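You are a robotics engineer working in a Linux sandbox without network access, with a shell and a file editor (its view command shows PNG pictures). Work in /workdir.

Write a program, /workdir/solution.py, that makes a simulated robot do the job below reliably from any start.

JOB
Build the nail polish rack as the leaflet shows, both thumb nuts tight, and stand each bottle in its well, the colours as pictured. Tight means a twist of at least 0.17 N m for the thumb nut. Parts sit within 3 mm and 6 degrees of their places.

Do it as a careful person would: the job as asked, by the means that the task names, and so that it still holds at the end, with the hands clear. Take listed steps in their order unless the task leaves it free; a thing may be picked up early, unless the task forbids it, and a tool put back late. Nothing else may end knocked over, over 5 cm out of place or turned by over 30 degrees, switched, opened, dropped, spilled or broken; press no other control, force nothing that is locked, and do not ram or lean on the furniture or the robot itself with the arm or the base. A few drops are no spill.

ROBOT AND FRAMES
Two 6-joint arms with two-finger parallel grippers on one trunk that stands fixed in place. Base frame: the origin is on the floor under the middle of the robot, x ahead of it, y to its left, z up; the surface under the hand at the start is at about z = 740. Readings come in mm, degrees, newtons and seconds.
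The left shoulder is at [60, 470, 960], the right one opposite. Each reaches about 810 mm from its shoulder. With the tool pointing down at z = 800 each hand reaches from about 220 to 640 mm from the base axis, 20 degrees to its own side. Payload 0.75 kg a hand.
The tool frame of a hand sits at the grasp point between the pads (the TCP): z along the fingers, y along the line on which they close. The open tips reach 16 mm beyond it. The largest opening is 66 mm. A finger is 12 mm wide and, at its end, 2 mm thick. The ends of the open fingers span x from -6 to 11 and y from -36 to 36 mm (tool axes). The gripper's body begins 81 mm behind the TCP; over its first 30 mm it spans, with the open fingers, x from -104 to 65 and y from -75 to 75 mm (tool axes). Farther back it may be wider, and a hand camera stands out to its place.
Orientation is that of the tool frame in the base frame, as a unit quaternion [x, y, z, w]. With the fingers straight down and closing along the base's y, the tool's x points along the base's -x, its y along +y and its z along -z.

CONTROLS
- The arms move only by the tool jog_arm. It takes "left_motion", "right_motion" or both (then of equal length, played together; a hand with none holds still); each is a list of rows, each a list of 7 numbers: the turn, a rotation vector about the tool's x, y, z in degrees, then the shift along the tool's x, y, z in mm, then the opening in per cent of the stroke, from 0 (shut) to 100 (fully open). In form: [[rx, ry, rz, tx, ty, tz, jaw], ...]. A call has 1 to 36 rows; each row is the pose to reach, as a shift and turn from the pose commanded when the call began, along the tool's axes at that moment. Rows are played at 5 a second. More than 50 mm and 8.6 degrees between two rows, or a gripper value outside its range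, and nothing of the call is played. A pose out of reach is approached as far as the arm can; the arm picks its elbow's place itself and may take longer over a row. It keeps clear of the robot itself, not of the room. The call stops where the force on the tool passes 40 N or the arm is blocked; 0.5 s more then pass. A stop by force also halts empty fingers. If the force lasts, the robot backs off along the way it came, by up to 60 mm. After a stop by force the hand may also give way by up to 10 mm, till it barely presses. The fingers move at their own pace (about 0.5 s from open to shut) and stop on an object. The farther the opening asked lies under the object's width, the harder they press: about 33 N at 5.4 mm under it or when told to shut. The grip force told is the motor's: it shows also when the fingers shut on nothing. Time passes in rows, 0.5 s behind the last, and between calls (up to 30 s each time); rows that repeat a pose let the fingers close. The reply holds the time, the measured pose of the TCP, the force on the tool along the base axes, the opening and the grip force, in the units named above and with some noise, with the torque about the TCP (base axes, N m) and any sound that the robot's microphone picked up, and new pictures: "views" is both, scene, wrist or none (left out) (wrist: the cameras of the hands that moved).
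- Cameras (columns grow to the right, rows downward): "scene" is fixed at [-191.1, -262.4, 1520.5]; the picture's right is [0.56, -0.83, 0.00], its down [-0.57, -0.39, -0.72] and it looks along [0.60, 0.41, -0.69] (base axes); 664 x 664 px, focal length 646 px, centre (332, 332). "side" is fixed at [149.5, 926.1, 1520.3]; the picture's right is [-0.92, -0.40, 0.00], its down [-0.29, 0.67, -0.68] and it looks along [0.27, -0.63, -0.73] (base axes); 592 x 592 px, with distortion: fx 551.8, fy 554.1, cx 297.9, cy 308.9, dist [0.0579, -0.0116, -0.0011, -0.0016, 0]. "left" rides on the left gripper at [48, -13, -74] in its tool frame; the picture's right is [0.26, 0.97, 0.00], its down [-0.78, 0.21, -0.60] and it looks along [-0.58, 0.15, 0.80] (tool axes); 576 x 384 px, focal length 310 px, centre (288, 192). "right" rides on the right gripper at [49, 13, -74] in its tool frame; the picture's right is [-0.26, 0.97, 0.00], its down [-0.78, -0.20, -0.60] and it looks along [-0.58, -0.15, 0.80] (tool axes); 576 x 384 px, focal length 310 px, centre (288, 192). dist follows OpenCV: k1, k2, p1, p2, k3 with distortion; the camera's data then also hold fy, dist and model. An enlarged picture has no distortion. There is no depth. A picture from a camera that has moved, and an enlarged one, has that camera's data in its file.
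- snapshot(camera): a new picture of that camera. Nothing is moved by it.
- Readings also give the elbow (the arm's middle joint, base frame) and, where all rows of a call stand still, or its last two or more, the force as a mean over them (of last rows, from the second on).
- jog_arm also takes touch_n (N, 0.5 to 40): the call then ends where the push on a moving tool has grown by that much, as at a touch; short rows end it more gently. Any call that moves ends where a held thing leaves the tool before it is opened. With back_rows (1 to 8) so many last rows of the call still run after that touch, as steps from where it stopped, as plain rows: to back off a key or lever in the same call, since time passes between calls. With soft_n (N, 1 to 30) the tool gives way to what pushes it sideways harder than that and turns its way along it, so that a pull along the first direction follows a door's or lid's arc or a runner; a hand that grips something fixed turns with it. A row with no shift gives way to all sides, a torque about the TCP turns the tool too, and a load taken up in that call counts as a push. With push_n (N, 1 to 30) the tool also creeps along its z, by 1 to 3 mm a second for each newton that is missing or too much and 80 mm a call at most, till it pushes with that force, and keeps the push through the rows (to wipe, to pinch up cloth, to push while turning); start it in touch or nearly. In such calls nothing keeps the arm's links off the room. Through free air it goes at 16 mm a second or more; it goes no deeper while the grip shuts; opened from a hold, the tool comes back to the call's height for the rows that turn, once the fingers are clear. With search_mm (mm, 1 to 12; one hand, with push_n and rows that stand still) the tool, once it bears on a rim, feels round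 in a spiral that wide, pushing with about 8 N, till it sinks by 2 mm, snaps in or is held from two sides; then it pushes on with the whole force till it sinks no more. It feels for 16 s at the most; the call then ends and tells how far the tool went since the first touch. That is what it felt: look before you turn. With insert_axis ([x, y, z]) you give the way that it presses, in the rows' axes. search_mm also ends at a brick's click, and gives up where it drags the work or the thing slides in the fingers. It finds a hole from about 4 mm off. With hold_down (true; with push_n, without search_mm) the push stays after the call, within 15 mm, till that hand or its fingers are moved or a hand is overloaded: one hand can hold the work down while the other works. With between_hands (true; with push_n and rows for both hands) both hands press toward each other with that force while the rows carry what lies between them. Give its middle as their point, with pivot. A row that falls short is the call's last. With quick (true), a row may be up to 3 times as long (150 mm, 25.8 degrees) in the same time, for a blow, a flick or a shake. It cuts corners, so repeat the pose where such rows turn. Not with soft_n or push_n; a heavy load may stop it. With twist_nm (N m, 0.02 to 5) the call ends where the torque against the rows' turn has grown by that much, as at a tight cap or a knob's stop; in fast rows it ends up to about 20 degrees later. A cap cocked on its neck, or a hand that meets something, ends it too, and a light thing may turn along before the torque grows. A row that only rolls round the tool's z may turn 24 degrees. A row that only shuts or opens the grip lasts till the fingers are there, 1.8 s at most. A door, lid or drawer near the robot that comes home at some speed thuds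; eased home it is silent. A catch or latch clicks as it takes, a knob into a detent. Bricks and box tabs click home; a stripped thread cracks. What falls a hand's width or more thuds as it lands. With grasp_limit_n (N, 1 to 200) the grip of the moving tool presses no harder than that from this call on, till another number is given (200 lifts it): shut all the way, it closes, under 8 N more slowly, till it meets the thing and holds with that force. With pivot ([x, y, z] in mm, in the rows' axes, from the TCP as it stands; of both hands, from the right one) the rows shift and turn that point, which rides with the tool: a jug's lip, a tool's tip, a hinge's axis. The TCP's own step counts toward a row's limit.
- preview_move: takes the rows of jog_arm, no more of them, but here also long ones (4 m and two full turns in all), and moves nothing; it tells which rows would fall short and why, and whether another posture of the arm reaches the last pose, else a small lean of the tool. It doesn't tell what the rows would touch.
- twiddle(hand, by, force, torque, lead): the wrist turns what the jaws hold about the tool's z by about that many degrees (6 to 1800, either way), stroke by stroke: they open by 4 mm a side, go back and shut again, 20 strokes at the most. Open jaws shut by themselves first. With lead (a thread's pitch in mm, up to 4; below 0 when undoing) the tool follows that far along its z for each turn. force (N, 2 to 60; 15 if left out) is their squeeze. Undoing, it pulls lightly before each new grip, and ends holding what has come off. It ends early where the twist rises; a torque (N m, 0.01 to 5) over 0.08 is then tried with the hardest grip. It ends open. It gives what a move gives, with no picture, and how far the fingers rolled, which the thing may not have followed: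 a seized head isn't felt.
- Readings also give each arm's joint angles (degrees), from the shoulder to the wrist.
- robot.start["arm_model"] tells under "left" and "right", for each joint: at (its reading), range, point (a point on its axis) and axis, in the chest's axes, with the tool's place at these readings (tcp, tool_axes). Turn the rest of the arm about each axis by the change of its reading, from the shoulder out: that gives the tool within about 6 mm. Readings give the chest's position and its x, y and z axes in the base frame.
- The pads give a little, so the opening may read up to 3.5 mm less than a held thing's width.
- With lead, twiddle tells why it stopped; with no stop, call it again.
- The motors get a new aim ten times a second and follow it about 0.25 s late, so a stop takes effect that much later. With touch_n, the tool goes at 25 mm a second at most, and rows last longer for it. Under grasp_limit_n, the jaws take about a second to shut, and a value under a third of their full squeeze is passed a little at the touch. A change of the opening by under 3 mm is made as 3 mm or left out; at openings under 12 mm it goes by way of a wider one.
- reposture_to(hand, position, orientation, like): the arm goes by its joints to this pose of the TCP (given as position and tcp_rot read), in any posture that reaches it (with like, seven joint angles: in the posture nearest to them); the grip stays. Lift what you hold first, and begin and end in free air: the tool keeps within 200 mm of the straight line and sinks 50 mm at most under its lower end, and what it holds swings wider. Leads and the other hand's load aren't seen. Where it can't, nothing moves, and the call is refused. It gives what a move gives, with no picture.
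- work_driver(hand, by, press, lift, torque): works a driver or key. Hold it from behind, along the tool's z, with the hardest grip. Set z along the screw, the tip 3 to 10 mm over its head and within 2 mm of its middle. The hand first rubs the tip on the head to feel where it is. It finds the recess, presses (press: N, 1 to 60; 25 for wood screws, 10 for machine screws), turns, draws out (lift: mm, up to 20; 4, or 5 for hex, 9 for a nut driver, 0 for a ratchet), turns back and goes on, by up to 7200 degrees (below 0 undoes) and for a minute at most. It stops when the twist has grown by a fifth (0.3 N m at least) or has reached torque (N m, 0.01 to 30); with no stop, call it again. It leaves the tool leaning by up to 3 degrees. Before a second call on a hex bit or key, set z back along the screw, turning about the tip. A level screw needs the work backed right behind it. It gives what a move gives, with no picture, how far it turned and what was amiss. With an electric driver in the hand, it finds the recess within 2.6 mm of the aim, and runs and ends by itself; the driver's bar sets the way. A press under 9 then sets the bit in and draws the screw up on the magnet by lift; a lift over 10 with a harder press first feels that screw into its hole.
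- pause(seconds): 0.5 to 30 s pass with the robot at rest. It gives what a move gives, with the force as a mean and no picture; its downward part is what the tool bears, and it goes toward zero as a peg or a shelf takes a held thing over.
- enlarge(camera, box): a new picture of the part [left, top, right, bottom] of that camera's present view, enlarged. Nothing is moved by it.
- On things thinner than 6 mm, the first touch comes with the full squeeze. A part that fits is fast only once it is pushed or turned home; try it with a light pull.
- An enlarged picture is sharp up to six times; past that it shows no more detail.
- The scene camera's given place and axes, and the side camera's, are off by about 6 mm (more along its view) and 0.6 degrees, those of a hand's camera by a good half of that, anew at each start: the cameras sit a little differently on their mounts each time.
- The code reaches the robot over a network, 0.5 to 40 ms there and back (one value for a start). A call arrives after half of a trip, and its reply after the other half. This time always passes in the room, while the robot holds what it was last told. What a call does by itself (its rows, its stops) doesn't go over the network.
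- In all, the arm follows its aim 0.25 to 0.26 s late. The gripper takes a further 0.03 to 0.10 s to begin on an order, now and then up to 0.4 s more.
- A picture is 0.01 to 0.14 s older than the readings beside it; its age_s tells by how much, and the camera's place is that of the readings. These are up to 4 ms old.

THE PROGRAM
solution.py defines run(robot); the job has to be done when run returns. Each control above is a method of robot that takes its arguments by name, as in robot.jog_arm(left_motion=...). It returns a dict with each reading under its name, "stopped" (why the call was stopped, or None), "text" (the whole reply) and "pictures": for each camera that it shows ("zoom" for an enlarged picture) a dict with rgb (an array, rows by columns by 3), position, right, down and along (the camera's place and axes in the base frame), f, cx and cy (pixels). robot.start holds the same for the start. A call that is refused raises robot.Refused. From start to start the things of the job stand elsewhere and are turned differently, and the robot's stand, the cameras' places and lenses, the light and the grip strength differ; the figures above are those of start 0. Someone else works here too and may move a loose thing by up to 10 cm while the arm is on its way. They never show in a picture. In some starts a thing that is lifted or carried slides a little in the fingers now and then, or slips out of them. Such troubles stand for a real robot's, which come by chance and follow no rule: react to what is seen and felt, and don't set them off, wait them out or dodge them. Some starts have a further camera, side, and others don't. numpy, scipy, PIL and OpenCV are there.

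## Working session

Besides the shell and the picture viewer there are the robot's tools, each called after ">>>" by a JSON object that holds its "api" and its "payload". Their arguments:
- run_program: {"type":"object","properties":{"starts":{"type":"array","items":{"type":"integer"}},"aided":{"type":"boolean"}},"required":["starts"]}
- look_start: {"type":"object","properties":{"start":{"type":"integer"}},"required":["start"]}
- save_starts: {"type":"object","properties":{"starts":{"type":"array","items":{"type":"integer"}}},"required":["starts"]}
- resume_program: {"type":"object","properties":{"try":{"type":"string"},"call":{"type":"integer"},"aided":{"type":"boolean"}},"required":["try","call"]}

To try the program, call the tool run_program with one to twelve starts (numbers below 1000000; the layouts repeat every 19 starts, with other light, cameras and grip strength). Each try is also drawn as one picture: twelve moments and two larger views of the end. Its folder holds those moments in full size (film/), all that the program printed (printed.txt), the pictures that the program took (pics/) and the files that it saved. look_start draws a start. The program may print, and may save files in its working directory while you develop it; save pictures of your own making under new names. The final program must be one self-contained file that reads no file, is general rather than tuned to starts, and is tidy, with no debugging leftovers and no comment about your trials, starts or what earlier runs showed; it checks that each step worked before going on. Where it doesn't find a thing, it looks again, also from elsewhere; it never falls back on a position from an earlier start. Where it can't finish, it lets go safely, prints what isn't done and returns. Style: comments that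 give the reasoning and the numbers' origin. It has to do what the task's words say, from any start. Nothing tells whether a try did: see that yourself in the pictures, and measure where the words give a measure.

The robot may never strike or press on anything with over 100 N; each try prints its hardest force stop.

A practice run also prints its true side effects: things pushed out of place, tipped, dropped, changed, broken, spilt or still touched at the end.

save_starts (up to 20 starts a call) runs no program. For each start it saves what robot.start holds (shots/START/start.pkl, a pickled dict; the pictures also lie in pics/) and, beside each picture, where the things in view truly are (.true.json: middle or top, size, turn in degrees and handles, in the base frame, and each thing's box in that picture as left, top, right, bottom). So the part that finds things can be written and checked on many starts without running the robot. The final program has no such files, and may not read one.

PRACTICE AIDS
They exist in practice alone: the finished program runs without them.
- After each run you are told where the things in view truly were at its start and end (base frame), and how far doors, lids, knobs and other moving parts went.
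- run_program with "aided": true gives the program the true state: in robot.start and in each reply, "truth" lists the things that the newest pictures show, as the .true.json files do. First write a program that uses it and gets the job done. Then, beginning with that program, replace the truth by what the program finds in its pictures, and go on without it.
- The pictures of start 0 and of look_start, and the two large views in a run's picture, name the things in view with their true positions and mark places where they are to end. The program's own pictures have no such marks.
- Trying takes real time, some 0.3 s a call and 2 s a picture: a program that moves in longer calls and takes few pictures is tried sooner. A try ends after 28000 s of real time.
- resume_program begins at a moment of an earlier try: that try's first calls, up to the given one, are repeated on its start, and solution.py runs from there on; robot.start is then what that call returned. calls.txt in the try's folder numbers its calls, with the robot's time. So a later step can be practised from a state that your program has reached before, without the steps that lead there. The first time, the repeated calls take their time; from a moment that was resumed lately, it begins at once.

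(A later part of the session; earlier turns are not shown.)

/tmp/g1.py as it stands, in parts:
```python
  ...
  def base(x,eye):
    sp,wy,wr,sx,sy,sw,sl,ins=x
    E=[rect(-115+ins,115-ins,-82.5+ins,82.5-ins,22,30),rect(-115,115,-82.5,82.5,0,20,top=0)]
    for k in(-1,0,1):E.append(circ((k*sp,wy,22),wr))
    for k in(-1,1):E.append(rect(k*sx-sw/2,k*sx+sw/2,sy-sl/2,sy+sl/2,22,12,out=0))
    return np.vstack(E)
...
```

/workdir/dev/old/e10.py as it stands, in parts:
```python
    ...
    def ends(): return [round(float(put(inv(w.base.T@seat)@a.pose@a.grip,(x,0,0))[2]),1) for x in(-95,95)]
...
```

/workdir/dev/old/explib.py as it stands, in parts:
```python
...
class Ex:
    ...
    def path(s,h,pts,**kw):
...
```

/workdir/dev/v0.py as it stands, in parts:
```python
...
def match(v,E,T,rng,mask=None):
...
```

```bash
cd /workdir; cat src/80_job.py src/90_run.py
```

```text
# ----------------------------------------------------------------- the job

# With the hand upright and above the studs an arm reaches 577 mm from its shoulder.
EASY_STRETCH, FULL_STRETCH = 545, 570
# The points of the base over which the hand has to stand upright: the studs and the holds on sides and tiers.
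KEY_POINTS = np.array([(x, y, 0) for x in (-SLOT_X, 0, SLOT_X) for y in (SLOT_Y + PIN_Y, SLOT_Y + 18)])
SLIDING_ROOM = 20
# Where to aim, beside the measured place, at each new try to get a part in (mm).
PECKS = ((0, 0), (0, 0), (0, 0), (1.2, 0), (-1.2, 0), (0, 1.2), (0, -1.2))
# The stop on twist leaves the wrist's friction out, so even the last of these passes 0.17 N m.
TWISTS = (0.25, 0.24, 0.23, 0.22, 0.21, 0.2, 0.19)


def way_through(*poses):
    """Poses along straight legs through the given ones, some 25 mm apart at the base's ends."""
    way = [poses[0]]
    for A, B in itertools.pairwise(poses):
        v = gap(B, A)
        way += [nudge(A, v * k) for k in np.linspace(0, 1, round((size(v[:3]) + 2 * abs(v[5])) / 25) + 1)[1:]]
    return way


def effort(T, spare=0):
    """What the stretching costs, in handlings of a part, if the rack is built at T."""
    far = np.array([stretch(hand, put(T, KEY_POINTS)) for hand in HANDS])
    # The kit lies by the left arm. If need be, the right one is passed the parts for its end.
    for most, passing in ((far[0].max(), 0), (far.min(0).max(), 10)):
        if most < FULL_STRETCH - spare:
            return max(0, most - EASY_STRETCH) / 12 + passing
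    return math.inf


def finished(T, last):
    """The solids of a rack at T that is built as far as the parts of the shape `last`."""
    end = max(k for k, step in enumerate(STEPS) if step.shape is last) + 1
    return moved(T, BASE.solids) + [s for step in STEPS[:end] for s in moved(T @ step.seat, step.shape.solids)]


class Job(Handling):
    """The leaflet's steps, each with its check."""

    # ---- step 1: the base, where the left hand can work all over it

    def way_for_base(self):
        """The way to a place for the base that costs least in stretching, sliding and clearing up."""
        B, best = self.base.T, (math.inf, None)
        corners = np.array([(x, y, 0) for x in (-115, 115) for y in (-82.5, 82.5)])
        things = [self.holder, self.leaflet] + [part for part in self.loose if part.shape is not SIDE]
        outlines = [put(thing.T, outline_balls(thing.shape)[:, :3]) for thing in things]
        outlines = [points[points[:, 2] < TABLE + 6] + 10 * Z for points in outlines]
        points, firsts = np.vstack(outlines), np.cumsum([0] + [len(points) for points in outlines[:-1]])

        def gaps(way):
            return np.minimum.reduceat(clearance(points, [s for T in way for s in moved(T, BASE.solids)]), firsts)

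        def overhang(T):
            return clearance(put(T, corners), self.table).max()

        def work(T, spare):
            # The farther the rack is from the right arm, the more bottles have to be passed over.
            return effort(T, spare) + stretch('right', T[:3, 3]) / 80

        wanted, options = np.minimum(gaps([B]) - 3, SLIDING_ROOM), [(work(B, 0), B)]
        for x, y, angle in itertools.product(range(260, 520, 10), range(-40, 330, 10), (0, 12, -12, 25, -25)):
            T = frame((x, y, TABLE), yaw=yaw_of(B) + angle)
            if overhang(T) < max(0, overhang(B)):
                options.append((work(T, 8) + 1 + apart(T, B) / 200 + abs(angle) / 12, T))
        for cost, T in sorted(options, key=lambda option: option[0]):
            if cost >= best[0]:
                break
            corner = frame((T[0, 3], B[1, 3], TABLE), T[:3, :3])
            for way, detour in ((way_through(B, T), 0), (way_through(B, corner, T), 0.3)):
                hit = gaps(way) < wanted
                if not hit[:2].any() and cost + detour + hit.sum() < best[0]:
                    best = cost + detour + hit.sum(), way
        if best[1] is None:
            raise Trouble('there is no place for the base within reach')
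        return best[1]

    def clear_for(self, way):
        """Moves the parts that lie in the base's way, or that the finished rack would shut in."""
        swept = [s for T in way for s in moved(T, BASE.solids)]
        for part in sorted(self.loose, key=lambda part: part.T[0, 3]):
            points = put(part.T, outline_balls(part.shape)[:, :3])
            in_way = clearance(points, swept).min() < min(SLIDING_ROOM, clearance(points, self.base.solids).min()) - 4
            rack = finished(way[-1], part.shape)
            solids = rack + self.holder.solids + self.leaflet.solids
            if in_way or all(self.best_hold(arm, part, part.T, None, solids)[1] is None for arm in self.arms):
                if not self.shift(part, swept + rack) and in_way:
                    raise Trouble(f'the {part.name} lies in the way of the base')

    def best_pinch(self, way):
        """The arm, the hold on one of the base's end walls and the part of the way that it can slide it."""
        solids, best = self.solids(self.base), (math.inf,)
        pinches = [hold for x in (-108.2, 108.2) for y in (0, 20, -15, 45)
                   for hold in holds((x, y, BASE_TOP), (90, -90), SLIGHT + STEEP[:1], 13.5, 25)]
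        for arm, hold in itertools.product(self.arms, pinches):
            strains = []
            for T in way:
                strains.append(self.strain(arm, T @ hold.tool, raised(T @ hold.tool, 45), hold.opening, solids))
                if strains[-1] == math.inf:
                    strains.pop()
                    break
            if len(strains) > 1:
                # Pulled by its leading end the base follows; pushed, it tends to swing out.
                lead = put(way[0] @ hold.tool, PAD)[:2] - way[0][:2, 3]
                cost = (100 * (len(way) - len(strains)) + max(strains) + abs(hold.tilt) / 2
                        - 20 * unit(lead) @ unit(way[-1][:2, 3] - way[0][:2, 3]))
                if cost < best[0]:
                    best = cost, arm, hold, way[:len(strains)]
        if len(best) == 1:
            raise Trouble('the base cannot be taken hold of')
        return best[1:]

    def slide_base(self, way):
        """Slides the base by the wall beside a slot. It is too heavy to lift by one end, and it lags
        and turns in the fingers, so the camera steers it."""
        arm, hold, way = self.best_pinch(way)
        arm.jaw = hold.opening
        self.go(arm, raised(self.base.T @ hold.tool, 45))
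        self.see_rack_or_fail(arm.shot())
        tool = self.base.T @ hold.tool @ frame(-2.5 * X)  # the blades lie beside the wrist's axis
        arm.glide(raised(tool, 16), 12)
        arm.settle(raised(tool, 16), PAD, 1.0, 1.5)
        arm.glide(tool, 6)
        arm.set_jaw(0)
        if abs(arm.opening - hold.width) > 2.5:
            raise Trouble('the fingers have missed the wall of the base')
        self.touched, wall = True, inv(arm.pose) @ self.base.T
        self.left.practised = self.right.practised = False
        pad = put(inv(wall), PAD)
        for ahead in way[2:-1:2] + way[-1:] * 2:
            lag = np.clip(wrap(yaw_of(arm.pose @ wall) - yaw_of(self.base.T)), -10, 10)
            ahead = ahead @ frame(pad, yaw=lag) @ frame(-pad)
            lead = 3 * unit(put(ahead, pad) - put(arm.pose, PAD)) * (1, 1, 0)
            arm.glide(nudge(ahead @ inv(wall), np.r_[lead, 0, 0, 0]), 6, hold=3, free=False)
            guess = upright(arm.pose @ wall @ frame(pad, yaw=-lag) @ frame(-pad), TABLE)
            shot = arm.shot()
            starts = [guess @ frame(pad, yaw=angle) @ frame(-pad) for angle in (0, 4, -4, 9, -9)]
            found = max((fit(shot, BASE, T, (4, 4, 0.5, 0.3, 0.3, 4), self.solids(self.base), 5) for T in starts),
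                        key=lambda found: found.count)
            self.move_rack(upright(found.T, TABLE) if found.good(0.6, 20) else guess)
            there = size(put(way[-1], pad) - put(self.base.T, pad)) < 6 and abs(gap(way[-1], self.base.T)[5]) < 3
            if there or not found.good(0.6, 20):
                break
        arm.relax()
        arm.set_jaw(hold.opening)
        self.rise(arm, arm.pose[2, 3] + 45, hold=0)
        shot = self.look(arm, self.base.T[:3, 3], 960)
        self.base.lost = not (shot and self.see_rack(shot, 20, LOOSE))

    def place_base(self):
        """Leaves the base where it is if the left hand reaches all of it; else slides it, in as many goes as needed."""
        for _ in range(5):
            self.find_lost()
            for arm in self.arms:
                if arm.load:
                    self.put_aside(arm)
            way = [self.base.T] if effort(self.base.T) < 10 else self.way_for_base()
            self.clear_for(way)
            if len(way) == 1:
                return
            self.slide_base(way)
        raise Trouble('the base does not come within reach')

    # ---- steps 2 to 8: one part after the other

    def see_rack_or_fail(self, shot):
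        if shot is None or not (self.see_rack(shot) or self.see_rack(shot, 20, LOOSE)):
            self.base.lost = True
            raise Trouble('the rack is not where it was')

    def fetch(self, step):
        """Returns the arm that holds the part for a step, in a way that lets it put the part in."""
        for tries in range(7):
            self.find_lost()
            target, most = self.base.T @ step.seat, MOST_TILT[step.shape]
            for arm in self.arms:
                if arm.load:
                    tool = inv(arm.grip)
                    if (arm.load.name == step.name and -tool[2, 2] > math.cos(math.radians(most + 8))
                            and self.best_drop(arm, arm.load, tool, arm.width, target, self.solids())[0] < math.inf):
                        return arm
                    self.put_aside(arm)
            parts = [part for part in self.loose if part.name == step.name]
            if not parts:
                break
            options = [(*self.best_hold(arm, part, part.T, target, self.solids(part), most), arm, part)
                       for part in parts for arm in self.arms]
            cost, hold, arm, part = min(options, key=lambda option: option[0])
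            # Passing a bottle on is worth it where that saves 25 degrees of tilt, or as much other strain.
            awkward = cost > 50 and tries == 0 and step.shape is BOTTLE
            if (hold is None or awkward) and self.bring_nearer(parts, target, cost - 25):
                continue
            if hold is None:
                if not any(self.stand_up(part) for part in parts if lean_of(part.T) > 5):
                    self.make_room(parts)
                continue
            if not arm.practised:
                self.study_rack(arm)
            self.pick(arm, part, hold)
            return arm
        raise Trouble(f'the {step.name} cannot be got into a hand')

    def bring_nearer(self, parts, target, limit):
        """Stands one of the parts where an arm can take it to the target."""
        return any(self.shift(part, onward=(taker, target), limit=limit)
                   for taker in sorted(self.arms, key=lambda arm: stretch(arm.hand, target[:3, 3]))
                   for part in sorted(parts, key=lambda part: stretch(taker.hand, part.T[:3, 3])))

    def make_room(self, parts):
        """Takes away a neighbour that keeps the hands from one of the parts."""
        for part in parts:
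            for other in sorted(self.loose, key=lambda other: apart(other.T, part.T))[1:4]:
                solids, room = self.solids(part, other), [post(*part.T[:2, 3], 130, TABLE, TABLE + 12)]
                helps = any(self.best_hold(arm, part, part.T, None, solids)[1] for arm in self.arms)
                if helps and self.shift(other, room):
                    return
        raise Trouble(f'the {parts[0].name} is out of reach')

    def height_in_hand(self, arm, seat):
        """How far the load's highest end is above its seat."""
        end = {TIER: SLOT_X * X, SIDE: 44 * Y}.get(arm.load.shape, np.zeros(3))
        return put(inv(self.base.T @ seat) @ arm.pose @ arm.grip, [end, -end])[:, 2].max()

    def enter_straight(self, arm, S, rise):
        """Hovers over the place, trims the aim there, and lowers the load over the pins or into the hole."""
        foot, is_tier = arm.grip[:3, 3], arm.load.shape is TIER
        touching = raised(S @ inv(arm.grip), rise)
        arm.glide(raised(touching, 4), 6)
        arm.settle(touching, foot, 0.45, 0.2 if is_tier else 4, hover=4)
        arm.land(foot, S[2, 3] + rise - 6.5, rock=1.2 * is_tier)
        miss = S[:3, 3] + rise * Z - put(arm.pose, foot)
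        if arm.load.shape is BOTTLE and miss[2] < 3:  # under some 10 N its rounded foot slides off the well's rim
            arm.land(foot, S[2, 3] + rise - 10, shift=np.clip(miss[:2], -1.5, 1.5))

    def enter_by_corner(self, arm, S, rise):
        """A side fits its slot with 0.5 mm to spare. Tipped, its lowest corner finds the slot from
        2 mm off; it is then drawn into the slot's corner and righted there."""
        sx, sy = np.sign(put(inv(S), SHOULDER[arm.hand])[:2])
        corner = np.array([6 * sx, 48 * sy, 0])

        def tool(inside_x, inside_y, height, along, across):
            place = (sx * (6.4 - inside_x), sy * (48.4 - inside_y), rise + height)
            return S @ frame(place, turn(0, -sy * along) @ turn(1, sx * across)) @ frame(-corner) @ inv(arm.grip)

        arm.glide(tool(2.2, 3, 5, 4, 6), 8)
        arm.settle(tool(2.2, 3, 5, 4, 6), put(arm.grip, corner), 0.8, 0.5)
        for pose in ((2.2, 3, -5, 4, 6), (-1.2, -1.2, -6, 4, 6), (-0.3, -1.2, -7, 4, 0), (0, -0.8, -9, 0, 0)):
            arm.glide(tool(*pose), 3, hold=1, free=False)

    def insert(self, arm, step):
        """Gets the load into its seat, or a nut onto its stud, and leaves the fingers shut on it."""
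        part = arm.load
        # How far above its seat the part first touches the rack.
        rise = {SIDE: BASE_TOP - SLOT_FLOOR, BOTTLE: WELL_DEPTH, NUT: STUD_TOP - STEP_HIGH - TIER_TOP,
                TIER: PIN_TOP - STEP_LOW if step.seat is LOWER_TIER else STUD_TOP - STEP_HIGH}[part.shape]
        seat = inv(self.base.T) @ self.best_drop(arm, part, inv(arm.grip), arm.width, self.base.T @ step.seat,
                                                 self.solids())[1]
        # The lower tier passes the sides' upper steps with 2 mm to spare, so it comes from the front.
        aside = frame((0, -8 * (step.seat is LOWER_TIER), rise + 25))
        for peck in PECKS:
            self.go(arm, self.base.T @ aside @ seat @ inv(arm.grip))
            shot, grip = arm.shot(), arm.grip
            self.measure_grip(shot)
            if size(gap(arm.grip, grip)[3:]) > 10:
                raise Trouble(f'the {part.name} has turned in the fingers')
            if not self.see_rack(shot):  # the load may hide most of it
                self.see_rack_or_fail(self.look(arm, self.base.T[:3, 3], 1040))
                self.go(arm, self.base.T @ aside @ seat @ inv(arm.grip))
            S = self.base.T @ frame((*peck, 0)) @ seat
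            self.touched = True
            (self.enter_by_corner if part.shape is SIDE else self.enter_straight)(arm, S, rise)
            self.measure_grip(arm.shot())
            if self.height_in_hand(arm, seat) < rise - 2:
                if part.shape is NUT:
                    return seat
                arm.glide(raised(S @ inv(arm.grip), -6), 4, free=False)
                if self.height_in_hand(arm, seat) < 3:
                    return seat
            self.rise(arm, arm.pose[2, 3] + rise + 10 - put(inv(S) @ arm.pose, arm.grip[:3, 3])[2], 4, hold=2)
        self.put_aside(arm)
        raise Trouble(f'the {part.name} does not go in')

    def tighten(self, arm, nut):
        """Spins a nut down in strokes, then turns it slowly till the twist is reached."""
        def stroke(angle, step, twist):
            arm.set_jaw(34)
            arm.roll(-150 - arm.rolled, 23)
            arm.sync()
            # The fingertips, 16 mm beyond the TCP, stay 4 mm over the tier.
            arm.settle(frame(nut.T[:3, 3] + 20 * Z, down(yaw_of(arm.pose) + 180)), PAD, 0.8, 5)
            arm.set_jaw(0)
            if abs(arm.opening - 23.7) > 2:
                raise Trouble('the fingers have missed the nut')
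            stopped = arm.roll(angle, step, twist_nm=twist) or ''
            # Fingers that jump over the nut's flutes are told as a thing that has left the tool.
            if stopped and 'torque' not in stopped and 'left the tool' not in stopped:
                raise Trouble(f'the {arm.hand} arm was stopped: {stopped}')
            return stopped

        twists = list(TWISTS)
        for _ in range(16):  # 6 mm of thread with a pitch of 1 mm take 7 or 8 strokes
            if stroke(300, 18, 0.08):
                if 'torque' in stroke(70, 2, twists[0]):
                    break
                twists = twists[1:] or twists
                self.touched = True  # fingers that slip over the flutes may push the rack aside
                self.see_rack(arm.shot())
        else:
            raise Trouble('the nut does not get tight')
        arm.relax()
        arm.set_jaw(38)
        self.rise(arm, nut.T[2, 3] + 55)

    def go_to_nut(self, nut):
        """Brings an open hand round a nut that is on its stud already, and returns the arm."""
        arm = min(self.arms, key=lambda arm: stretch(arm.hand, nut.T[:3, 3]))
        tool = frame(nut.T[:3, 3] + 20 * Z, down(azimuth(arm.hand, nut.T[:3, 3])))
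        arm.jaw = 48
        self.go(arm, raised(tool, 35))
        self.see_rack_or_fail(arm.shot())
        arm.glide(frame(nut.T[:3, 3] + 20 * Z, tool[:3, :3]), 6)
        return arm

    # ---- checking

    def seen_seated(self, shots, part):
        """Whether a picture shows a built part within the 3 mm and 6 degrees that the task allows."""
        others = self.in_the_way(part)
        for view in best_views(shots, part.shape, part.T, others):
            found = fit(view, part.shape, part.T, (1.5, 1.5, 3, 2, 2, 2), others, 5)
            # Seen from above, a bottle's height is in doubt by 3 mm; one that has missed its well is 10 mm higher.
            miss = gap(found.T, part.T)[:3] * (1, 1, 0.55 if part.shape is BOTTLE else 1)
            if found.good(0.6, 15) and size(miss) < 3 and lean_of(found.T) < 6:
                return True
        return False

    def check(self, part, shots):
        """Looks at a built part from more sides till it is seen in its seat. If it isn't there it counts
        as loose again, except for a nut that is still on its stud."""
        for swing in (0, 50, -50, None):
            if self.seen_seated(shots, part):
                return
            if swing is not None:
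                shots += self.look_at_rack(put(part.T, part.shape.height / 2 * Z), swing)
        fits = [confirm(shots, part.shape, raised(part.T, dz), self.in_the_way(part), ASKEW) for dz in (0, 6, 12)]
        found = max(fits, key=lambda found: found.share)
        if not found.good(0.6, 25):
            part.seat, part.lost = None, True
        elif part.shape is not NUT:
            part.seat, part.T = None, found.T
        raise Trouble(f'the {part.name} is not in its place')

    def look_at_rack(self, point, swing):
        """A list with one picture of a point of the rack, or none if no free hand can take it."""
        for arm in sorted(self.arms, key=lambda arm: stretch(arm.hand, point)):
            shot = None if arm.load else self.look(arm, point, max(point[2] + 95, 950), swing, (20, 10, 30, 0, 40))
            if shot:
                self.see_rack_or_fail(shot)
                return [shot]
        return []

    # ---- the whole job

    def part_in(self, step):
        return next((part for part in self.built if size((part.seat - step.seat)[:3, 3]) < 1), None)

    def do(self, step):
        """Does one step, or takes it up where a mishap has left it."""
        self.find_lost()
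        part = self.part_in(step)
        if part is None:
            arm = self.fetch(step)
            part, seat = arm.load, self.insert(arm, step)
            part.seat, part.T = seat, self.base.T @ seat
            if part.shape is NUT:
                arm.load = arm.grip = None
                arm.roll(150 - arm.rolled, 14)  # starts the thread before the fingers first let go
                self.tighten(arm, part)
            else:
                self.let_go(arm)
            shots = [arm.shot()]
            self.see_rack(shots[0])
        elif part.shape is NUT:
            with contextlib.suppress(Trouble):
                self.check(part, [])
            if part.lost:
                raise Trouble('the nut has come off its stud')
            self.tighten(self.go_to_nut(part), part)
            shots = []
        else:
            shots = []
        self.check(part, shots)

    def inspect(self, steps):
        """Checks that later steps have left every bottle in its well, and puts back any that isn't."""
        self.find_lost()
        shots = [shot for swing in (40, -40) for shot in self.look_at_rack(put(self.base.T, 90 * Z), swing)]
        for step in steps:
            if self.part_in(step) is None:
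                self.do(step)
            elif step.shape is BOTTLE:
                self.check(self.part_in(step), shots)

    def attempt(self, action, *arguments):
        """Repeats an action till it works. Each action starts from what is then seen and held."""
        for _ in range(6):
            try:
                return action(*arguments)
            except (Trouble, ValueError, cv2.error) as trouble:  # the last two: a picture made no sense
                print(f'{self.last["time"]:.0f} s: {trouble}')
                with contextlib.suppress(Trouble):
                    self.get_clear()
        raise Trouble('too many tries')

    def build(self):
        """Does the whole job, and tells what isn't done."""
        done = []
        try:
            self.attempt(self.survey)
            self.attempt(self.place_base)
            for step in STEPS:
                try:
                    self.attempt(self.do, step)
                    done.append(step)
                except Trouble:
                    if step.shape is not BOTTLE:
                        raise
                    # No other step rests on a bottle, so the job goes on without one that is gone.
                    self.parts = [part for part in self.parts if not (part.lost and part.shape is BOTTLE)]
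            self.attempt(self.inspect, done)
            missing = []
        except Trouble:
            missing = ['the last check']
        finally:
            self.finish()
        missing = [step.name for step in STEPS if step not in done or self.part_in(step) is None] + missing
        print(f'Not done: {", ".join(missing)}.' if missing else
              'The rack is built, both nuts are tight and all bottles are in their wells.')

    def finish(self):
        """Stands down whatever is still held, and takes both hands away."""
        for arm in self.arms:
            for _ in range(3):
                with contextlib.suppress(Trouble):
                    self.get_clear()
                    if arm.load:
                        self.put_aside(arm)
                    self.park(arm)
                    break


def run(robot):
    Job(robot).build()
```

```bash
mkdir -p /tmp/chk; cat > /tmp/chk/ends.py <<'EOF'
import numpy as np
# base(x,y,yaw), sides, tiers(low, top), bottles red..black, nuts  -- copied from the truth lists of run 042
E = {
172: ((436,113,-3),[(342,139),(532,129)],[(435,111),(438,158)],[(383,59),(433,57),(483,54),(386,114),(436,110),(485,108),(388,161),(438,159),(488,155)],[(343,163),(533,153)]),
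175: ((397,193,-68),[(381,289),(453,113)],[(394,192),(439,210)],[(325,218),(345,171),(364,125),(375,238),(394,192),(413,146),(420,256),(439,210),(459,164)],[(403,298),(476,122)]),
177: ((309,61,93),[(293,-35),(283,155)],[(312,61),(265,59)],[(369,15),(366,64),(363,114),(315,12),(312,61),(310,110),(268,9),(265,59),(262,109)],[(259,154),(269,-36)]),
181: ((350,97,-168),[(447,97),(262,55)],[(349,100),(359,52)],[(387,163),(338,152),(289,142),(398,110),(350,99),(301,89),(409,63),(359,52),(310,42)],[(267,32),(452,73)]),
184: ((313,112,-87),[(329,208),(340,19)],[(311,113),(359,114)],[(254,160),(256,109),(259,60),(308,162),(311,113),(314,63),(356,164),(359,115),(361,65)],[(363,20),(353,210)]),
186: ((306,100,-88),[(324,196),(331,6)],[(304,100),(352,101)],[(248,149),(250,99),(251,49),(302,150),(304,101),(306,50),(351,151),(353,101),(355,52)],[(355,7),(348,196)]),
188: ((335,41,71),[(284,-41),(346,138)],[(338,41),(293,56)],[(373,-23),(389,24),(405,71),(321,-6),(338,41),(354,89),(277,10),(293,57),(309,104)],[(323,146),(262,-33)]),
189: ((342,135,-91),[(365,230),(363,40)],[(340,135),(388,135)],[(286,186),(286,137),(286,86),(340,185),(340,135),(339,86),(389,184),(388,134),(388,84)],[(387,40),(389,230)]),
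190: ((346,21,6),[(250,32),(438,53)],[(346,19),(341,66)],[(303,-40),(353,-35),(402,-30),(297,13),(346,19),(396,25),(291,61),(341,67),(391,71)],[(436,77),(247,56)]),
192: ((423,143,101),[(420,46),(385,232)],[(426,143),(379,135)],[(488,104),(479,153),(469,202),(434,94),(426,143),(417,192),(389,85),(378,135),(369,184)],[(361,228),(396,41)]),
197: ((372,151,174),[(464,120),(276,138)],[(372,153),(367,105)],[(427,202),(378,206),(328,211),(422,147),(372,153),(323,157),(417,99),(367,105),(317,110)],[(273,115),(461,96)]),
199: ((299,98,-93),[(325,191),(317,2)],[(297,98),(345,95)],[(245,150),(243,101),(240,51),(299,148),(297,98),(295,48),(347,145),(346,95),(343,45)],[(341,1),(349,190)]),
}
want = np.array([(-95,22),(95,22),(0,-2),(0,46)]+[(x,y) for y in (-56,-2,46) for x in (-50,0,50)]+[(-95,46),(95,46)],float)
for s,(b,sd,ti,bo,nu) in E.items():
    a=np.radians(b[2]); R=np.array([[np.cos(a),-np.sin(a)],[np.sin(a),np.cos(a)]])
    f=lambda P:(np.array(P,float)-b[:2])@R
    srt=lambda P:P[np.argsort(P[:,0])]
    P=np.vstack([srt(f(sd)),f(ti),f(bo),srt(f(nu))])
    print(s,'worst offset from its place in the base frame: %.1f mm'%np.linalg.norm(P-want,axis=1).max())
EOF
python3 /tmp/chk/ends.py
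```

```text
172 worst offset from its place in the base frame: 1.4 mm
175 worst offset from its place in the base frame: 1.5 mm
177 worst offset from its place in the base frame: 2.3 mm
181 worst offset from its place in the base frame: 1.8 mm
184 worst offset from its place in the base frame: 1.2 mm
186 worst offset from its place in the base frame: 1.3 mm
188 worst offset from its place in the base frame: 2.2 mm
189 worst offset from its place in the base frame: 1.0 mm
190 worst offset from its place in the base frame: 1.2 mm
192 worst offset from its place in the base frame: 1.7 mm
197 worst offset from its place in the base frame: 1.3 mm
199 worst offset from its place in the base frame: 1.2 mm
```

```bash
cd /workdir; ls runs/042_start172/pics | head -6; ls runs/042_start172/pics | tail -4; cat runs/042_start172/pics/$(ls runs/042_start172/pics | grep json | tail -1) | head -c 600; echo
cat > /tmp/chk/mont.py <<'EOF'
import glob, cv2, numpy as np, os, re
def pics(s):
    return sorted(glob.glob(f'/workdir/runs/042_start{s}/pics/*.png'), key=lambda p:int(re.match(r'\d+',os.path.basename(p)).group()))
tiles=[]
for s in (172,175,177,181,184,186,188,189,190,192,197,199):
    p=[q for q in pics(s) if 'left' in q or 'right' in q][-1]
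    im=cv2.resize(cv2.imread(p),(480,320)); cv2.putText(im,str(s),(5,22),0,0.8,(0,255,255),2); tiles.append(im)
cv2.imwrite('/tmp/chk/ends.png',np.vstack([np.hstack(tiles[i:i+3]) for i in range(0,12,3)]))
EOF
python3 /tmp/chk/mont.py
```

```text
000_left.json
000_left.png
000_right.json
000_right.png
000_scene.json
000_scene.png
729_left.json
729_left.png
731_left.json
731_left.png
{"position": [388.1, 295.4, 1004.2], "right": [0.9251, 0.3528, -0.1402], "down": [0.3051, -0.4709, 0.8277], "along": [0.2261, -0.8085, -0.5434], "f": 309.6, "cx": 288.0, "cy": 192.0, "age_s": 0.041}
```

View /tmp/chk/ends.png

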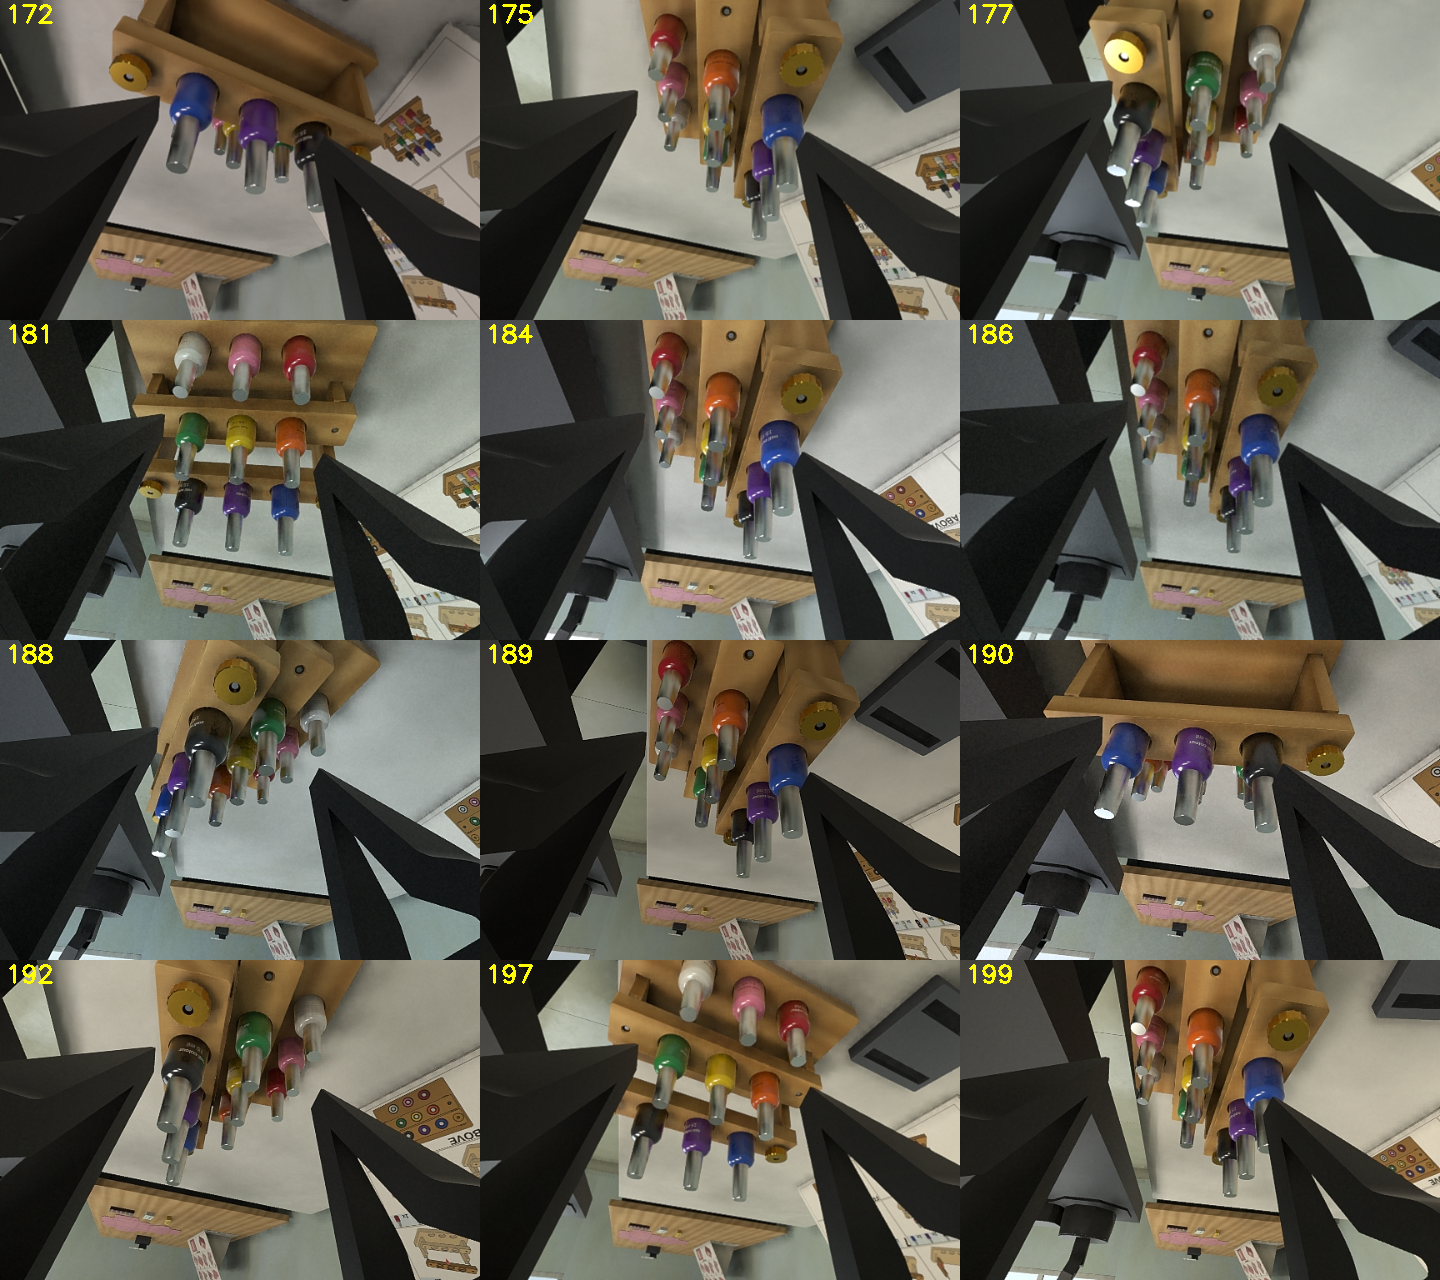

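```bash
cd /workdir; cat > /tmp/chk/inc.py <<'EOF'
import glob, cv2, numpy as np, os, re, sys
def timeline(s):
    d=f'/workdir/runs/042_start{s}'
    P=sorted(glob.glob(d+'/pics/*.png'), key=lambda p:int(re.match(r'\d+',os.path.basename(p)).group()))
    P=[p for p in P if not os.path.basename(p).startswith('000')]
    T=[float(l.split()[1]) for l in open(d+'/calls.txt') if 'snapshot' in l]
    assert len(P)==len(T),(len(P),len(T))
    return list(zip(T,P))
rows=[]
for s,t in eval(sys.argv[1]):
    L=timeline(s); k=max(i for i,(u,_) in enumerate(L) if u<=t)
    row=[]
    for u,p in L[k-1:k+3]:
        im=cv2.resize(cv2.imread(p),(390,260)); cv2.putText(im,f'{s} {u:.0f}s ({t})',(5,20),0,0.6,(0,255,255),2); row.append(im)
    rows.append(np.hstack(row))
cv2.imwrite(sys.argv[2],np.vstack(rows))
EOF
python3 /tmp/chk/inc.py "[(172,215),(177,709),(189,731),(197,173),(197,655)]" /tmp/chk/i1.png; python3 /tmp/chk/inc.py "[(197,1254),(197,1354),(197,1442),(197,1546),(197,1700)]" /tmp/chk/i2.png
```

```text
(no output)
```

View /tmp/chk/i1.png

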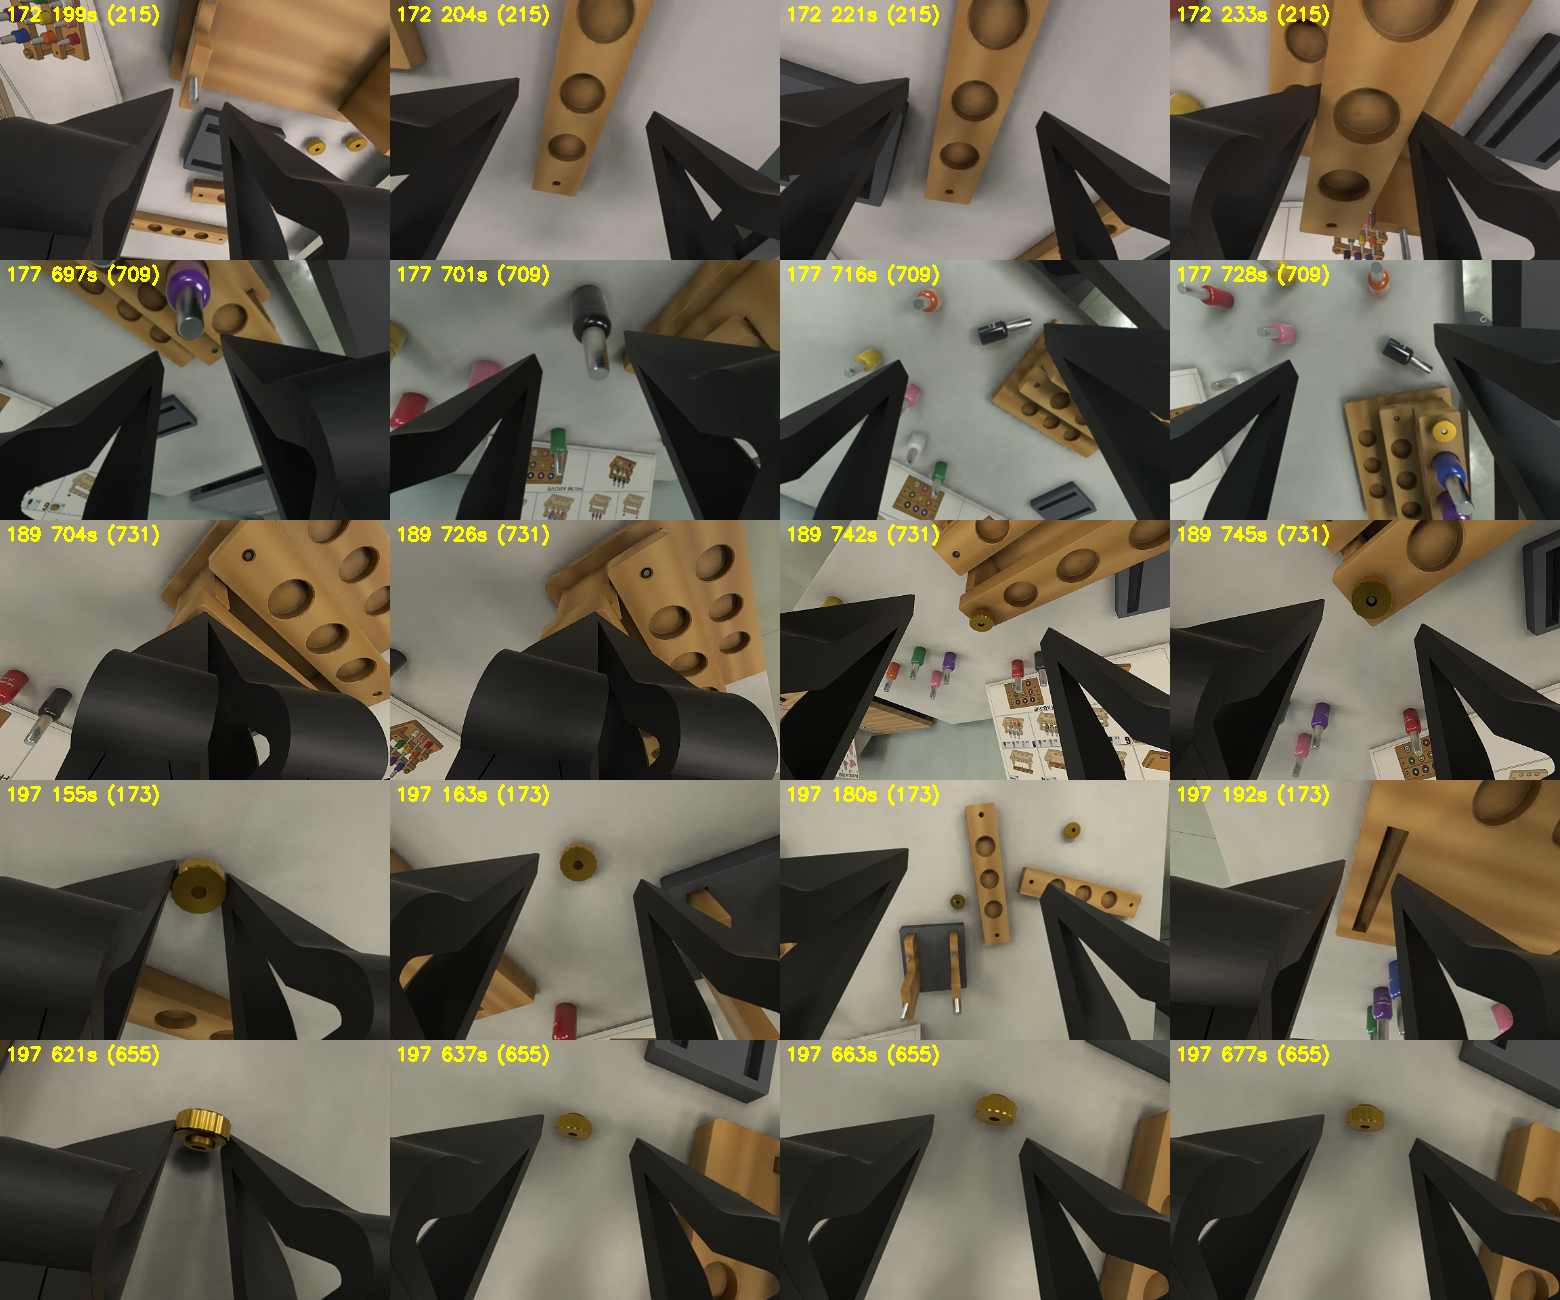

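View /tmp/chk/i2.png

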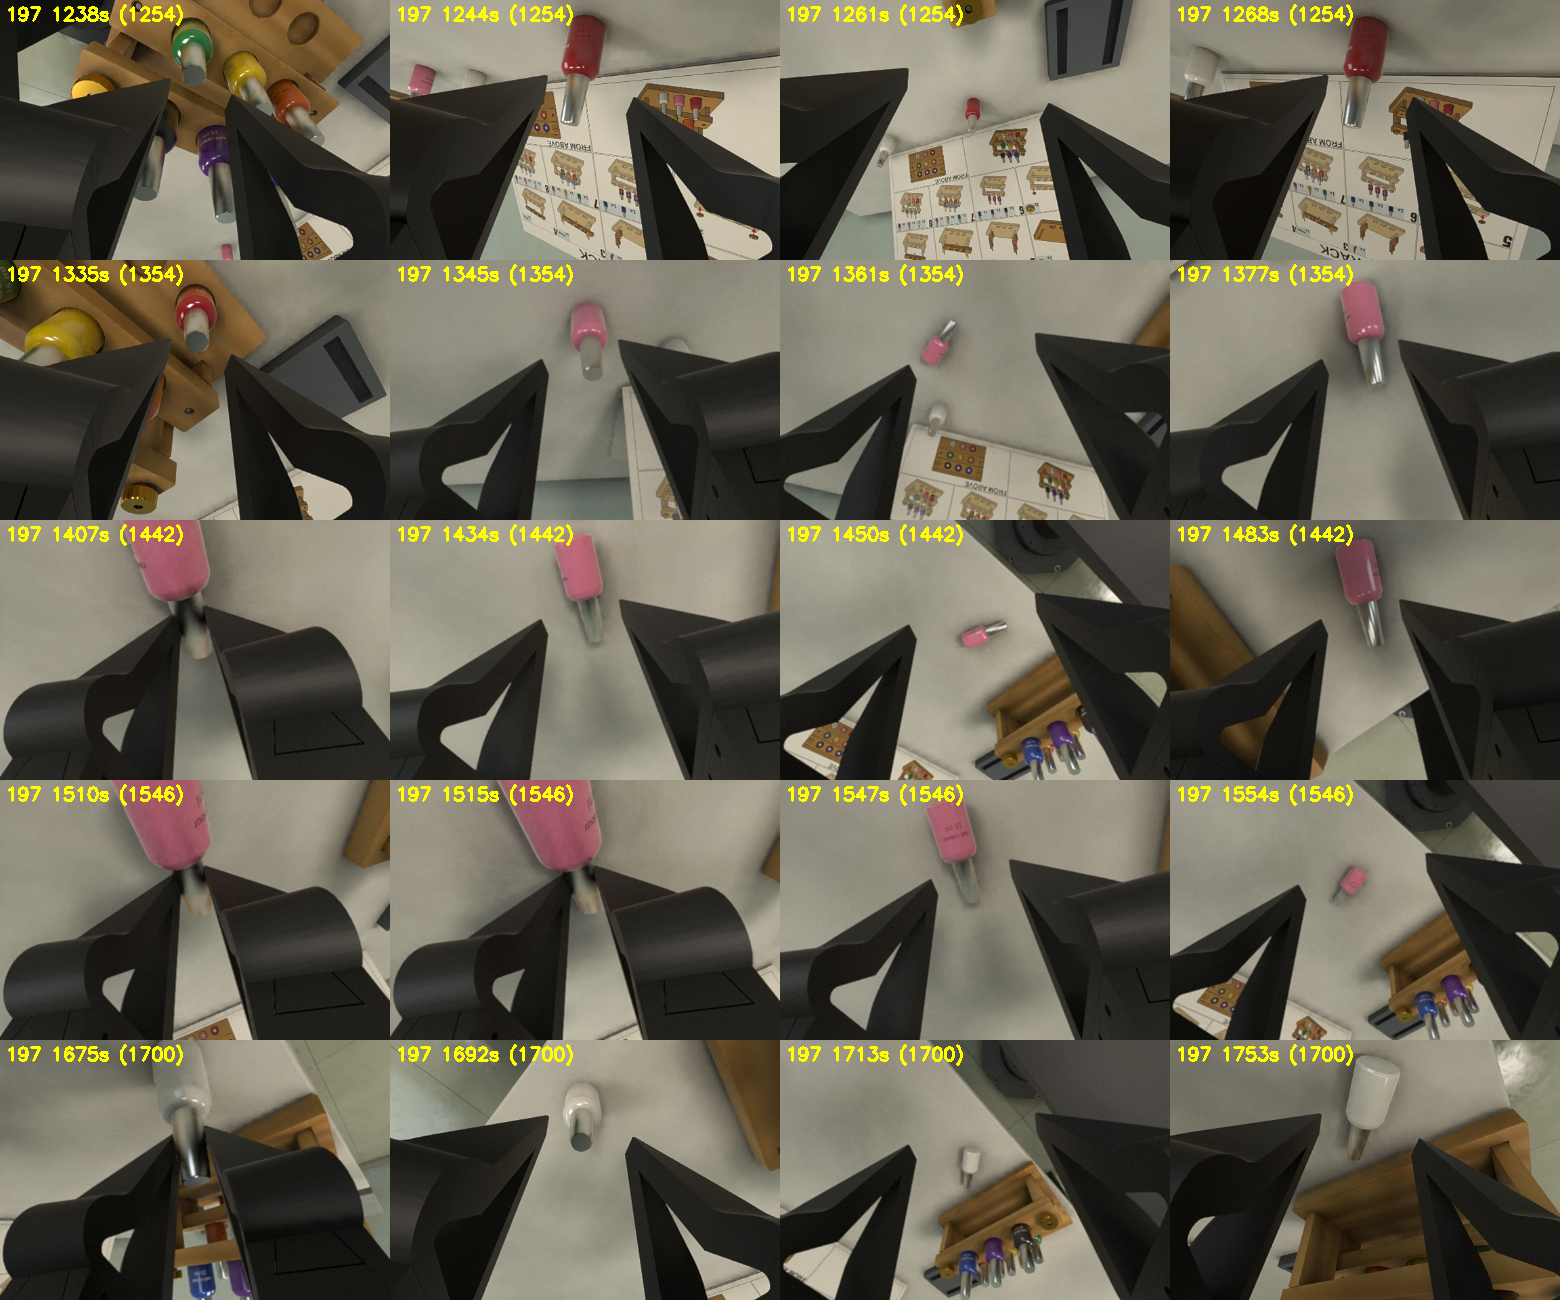

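```bash
cd /workdir; cmp solution.py runs/042_start199/solution.py && echo "identical to the tested file"; grep -n "^import\|^from" solution.py; echo ---; grep -n "print(" solution.py; echo ---; grep -n -i -E "open\(|imread|np\.load|pickle|truth|trial|earlier|debug|todo|\bruns?\b|\bstarts?\b" solution.py | cut -c1-170; echo ---; python3 -m pyflakes solution.py 2>/dev/null; for d in runs/038_*; do echo "$d: $(tail -1 $d/printed.txt)"; done
```

```text
identical to the tested file
8:import collections
9:import contextlib
10:import copy
11:import dataclasses
12:import functools
13:import itertools
14:import math
16:import cv2
17:import numpy as np
18:from scipy.optimize import linear_sum_assignment
19:from scipy.spatial.transform import Rotation
---
2095:                print(f'{self.last["time"]:.0f} s: {trouble}')
2122:        print(f'Not done: {", ".join(missing)}.' if missing else
---
114:# Link lengths and ranges are those of robot.start["arm_model"].
286:# middle of its underside; the rack's x runs from left to right, its y to the back.
454:        """How well the edge points lie on steps of their direction, for each column of trial pixels."""
484:def fit(shot, shape, prior, doubt, others=(), search=0.0, start=None):
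490:    T = prior if start is None else start
623:        for start, yaw in itertools.product(poses, yaws):
624:            middle = put(start, shape.height / 2 * Z)
625:            turned, score = frame(middle, yaw=yaw) @ frame(-middle) @ start, np.zeros(len(shifts))
878:    def line(self, T, step=20.0, start=None):
880:        start = self.pose if start is None else start
881:        v = gap(T, start)
883:        path = [joints_for(self.hand, start)] + [self.reach(nudge(start, v * k / n), 6) for k in range(1, n + 1)]
1025:        self.robot, self.last = robot, robot.start
1070:        starts = [fit(shot, shape, shot.tool, doubt, search=10, start=frame(d * shot.T[:3, 2]) @ shot.tool).T
1072:        found = max((fit(shot, shape, shot.tool, doubt, start=T) for T in starts), key=lambda found: found.contrast)
1155:        start = tool_at(arm.hand, q)
1156:        inward = unit(np.r_[SHOULDER[arm.hand][:2] - start[:2, 3], 0])
1158:            top = frame(np.r_[start[:2, 3], max(z, start[2, 3])] + shift * inward, start[:3, :3])
1161:                    return [q] + arm.line(top, step, start), True
1822:            starts = [guess @ frame(pad, yaw=angle) @ frame(-pad) for angle in (0, 4, -4, 9, -9)]
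1823:            found = max((fit(shot, BASE, T, (4, 4, 0.5, 0.3, 0.3, 4), self.solids(self.base), 5) for T in starts),
2062:                arm.roll(150 - arm.rolled, 14)  # starts the thread before the fingers first let go
2090:        """Repeats an action till it works. Each action starts from what is then seen and held."""
2137:def run(robot):
---
runs/038_start135: The rack is built, both nuts are tight and all bottles are in their wells.
runs/038_start138: The rack is built, both nuts are tight and all bottles are in their wells.
runs/038_start140: The rack is built, both nuts are tight and all bottles are in their wells.
runs/038_start142: The rack is built, both nuts are tight and all bottles are in their wells.
runs/038_start144: The rack is built, both nuts are tight and all bottles are in their wells.
runs/038_start147: The rack is built, both nuts are tight and all bottles are in their wells.
runs/038_start151: Not done: yellow bottle, red bottle.
runs/038_start152: The rack is built, both nuts are tight and all bottles are in their wells.
runs/038_start155: The rack is built, both nuts are tight and all bottles are in their wells.
runs/038_start160: The rack is built, both nuts are tight and all bottles are in their wells.
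runs/038_start164: The rack is built, both nuts are tight and all bottles are in their wells.
runs/038_start168: The rack is built, both nuts are tight and all bottles are in their wells.
```

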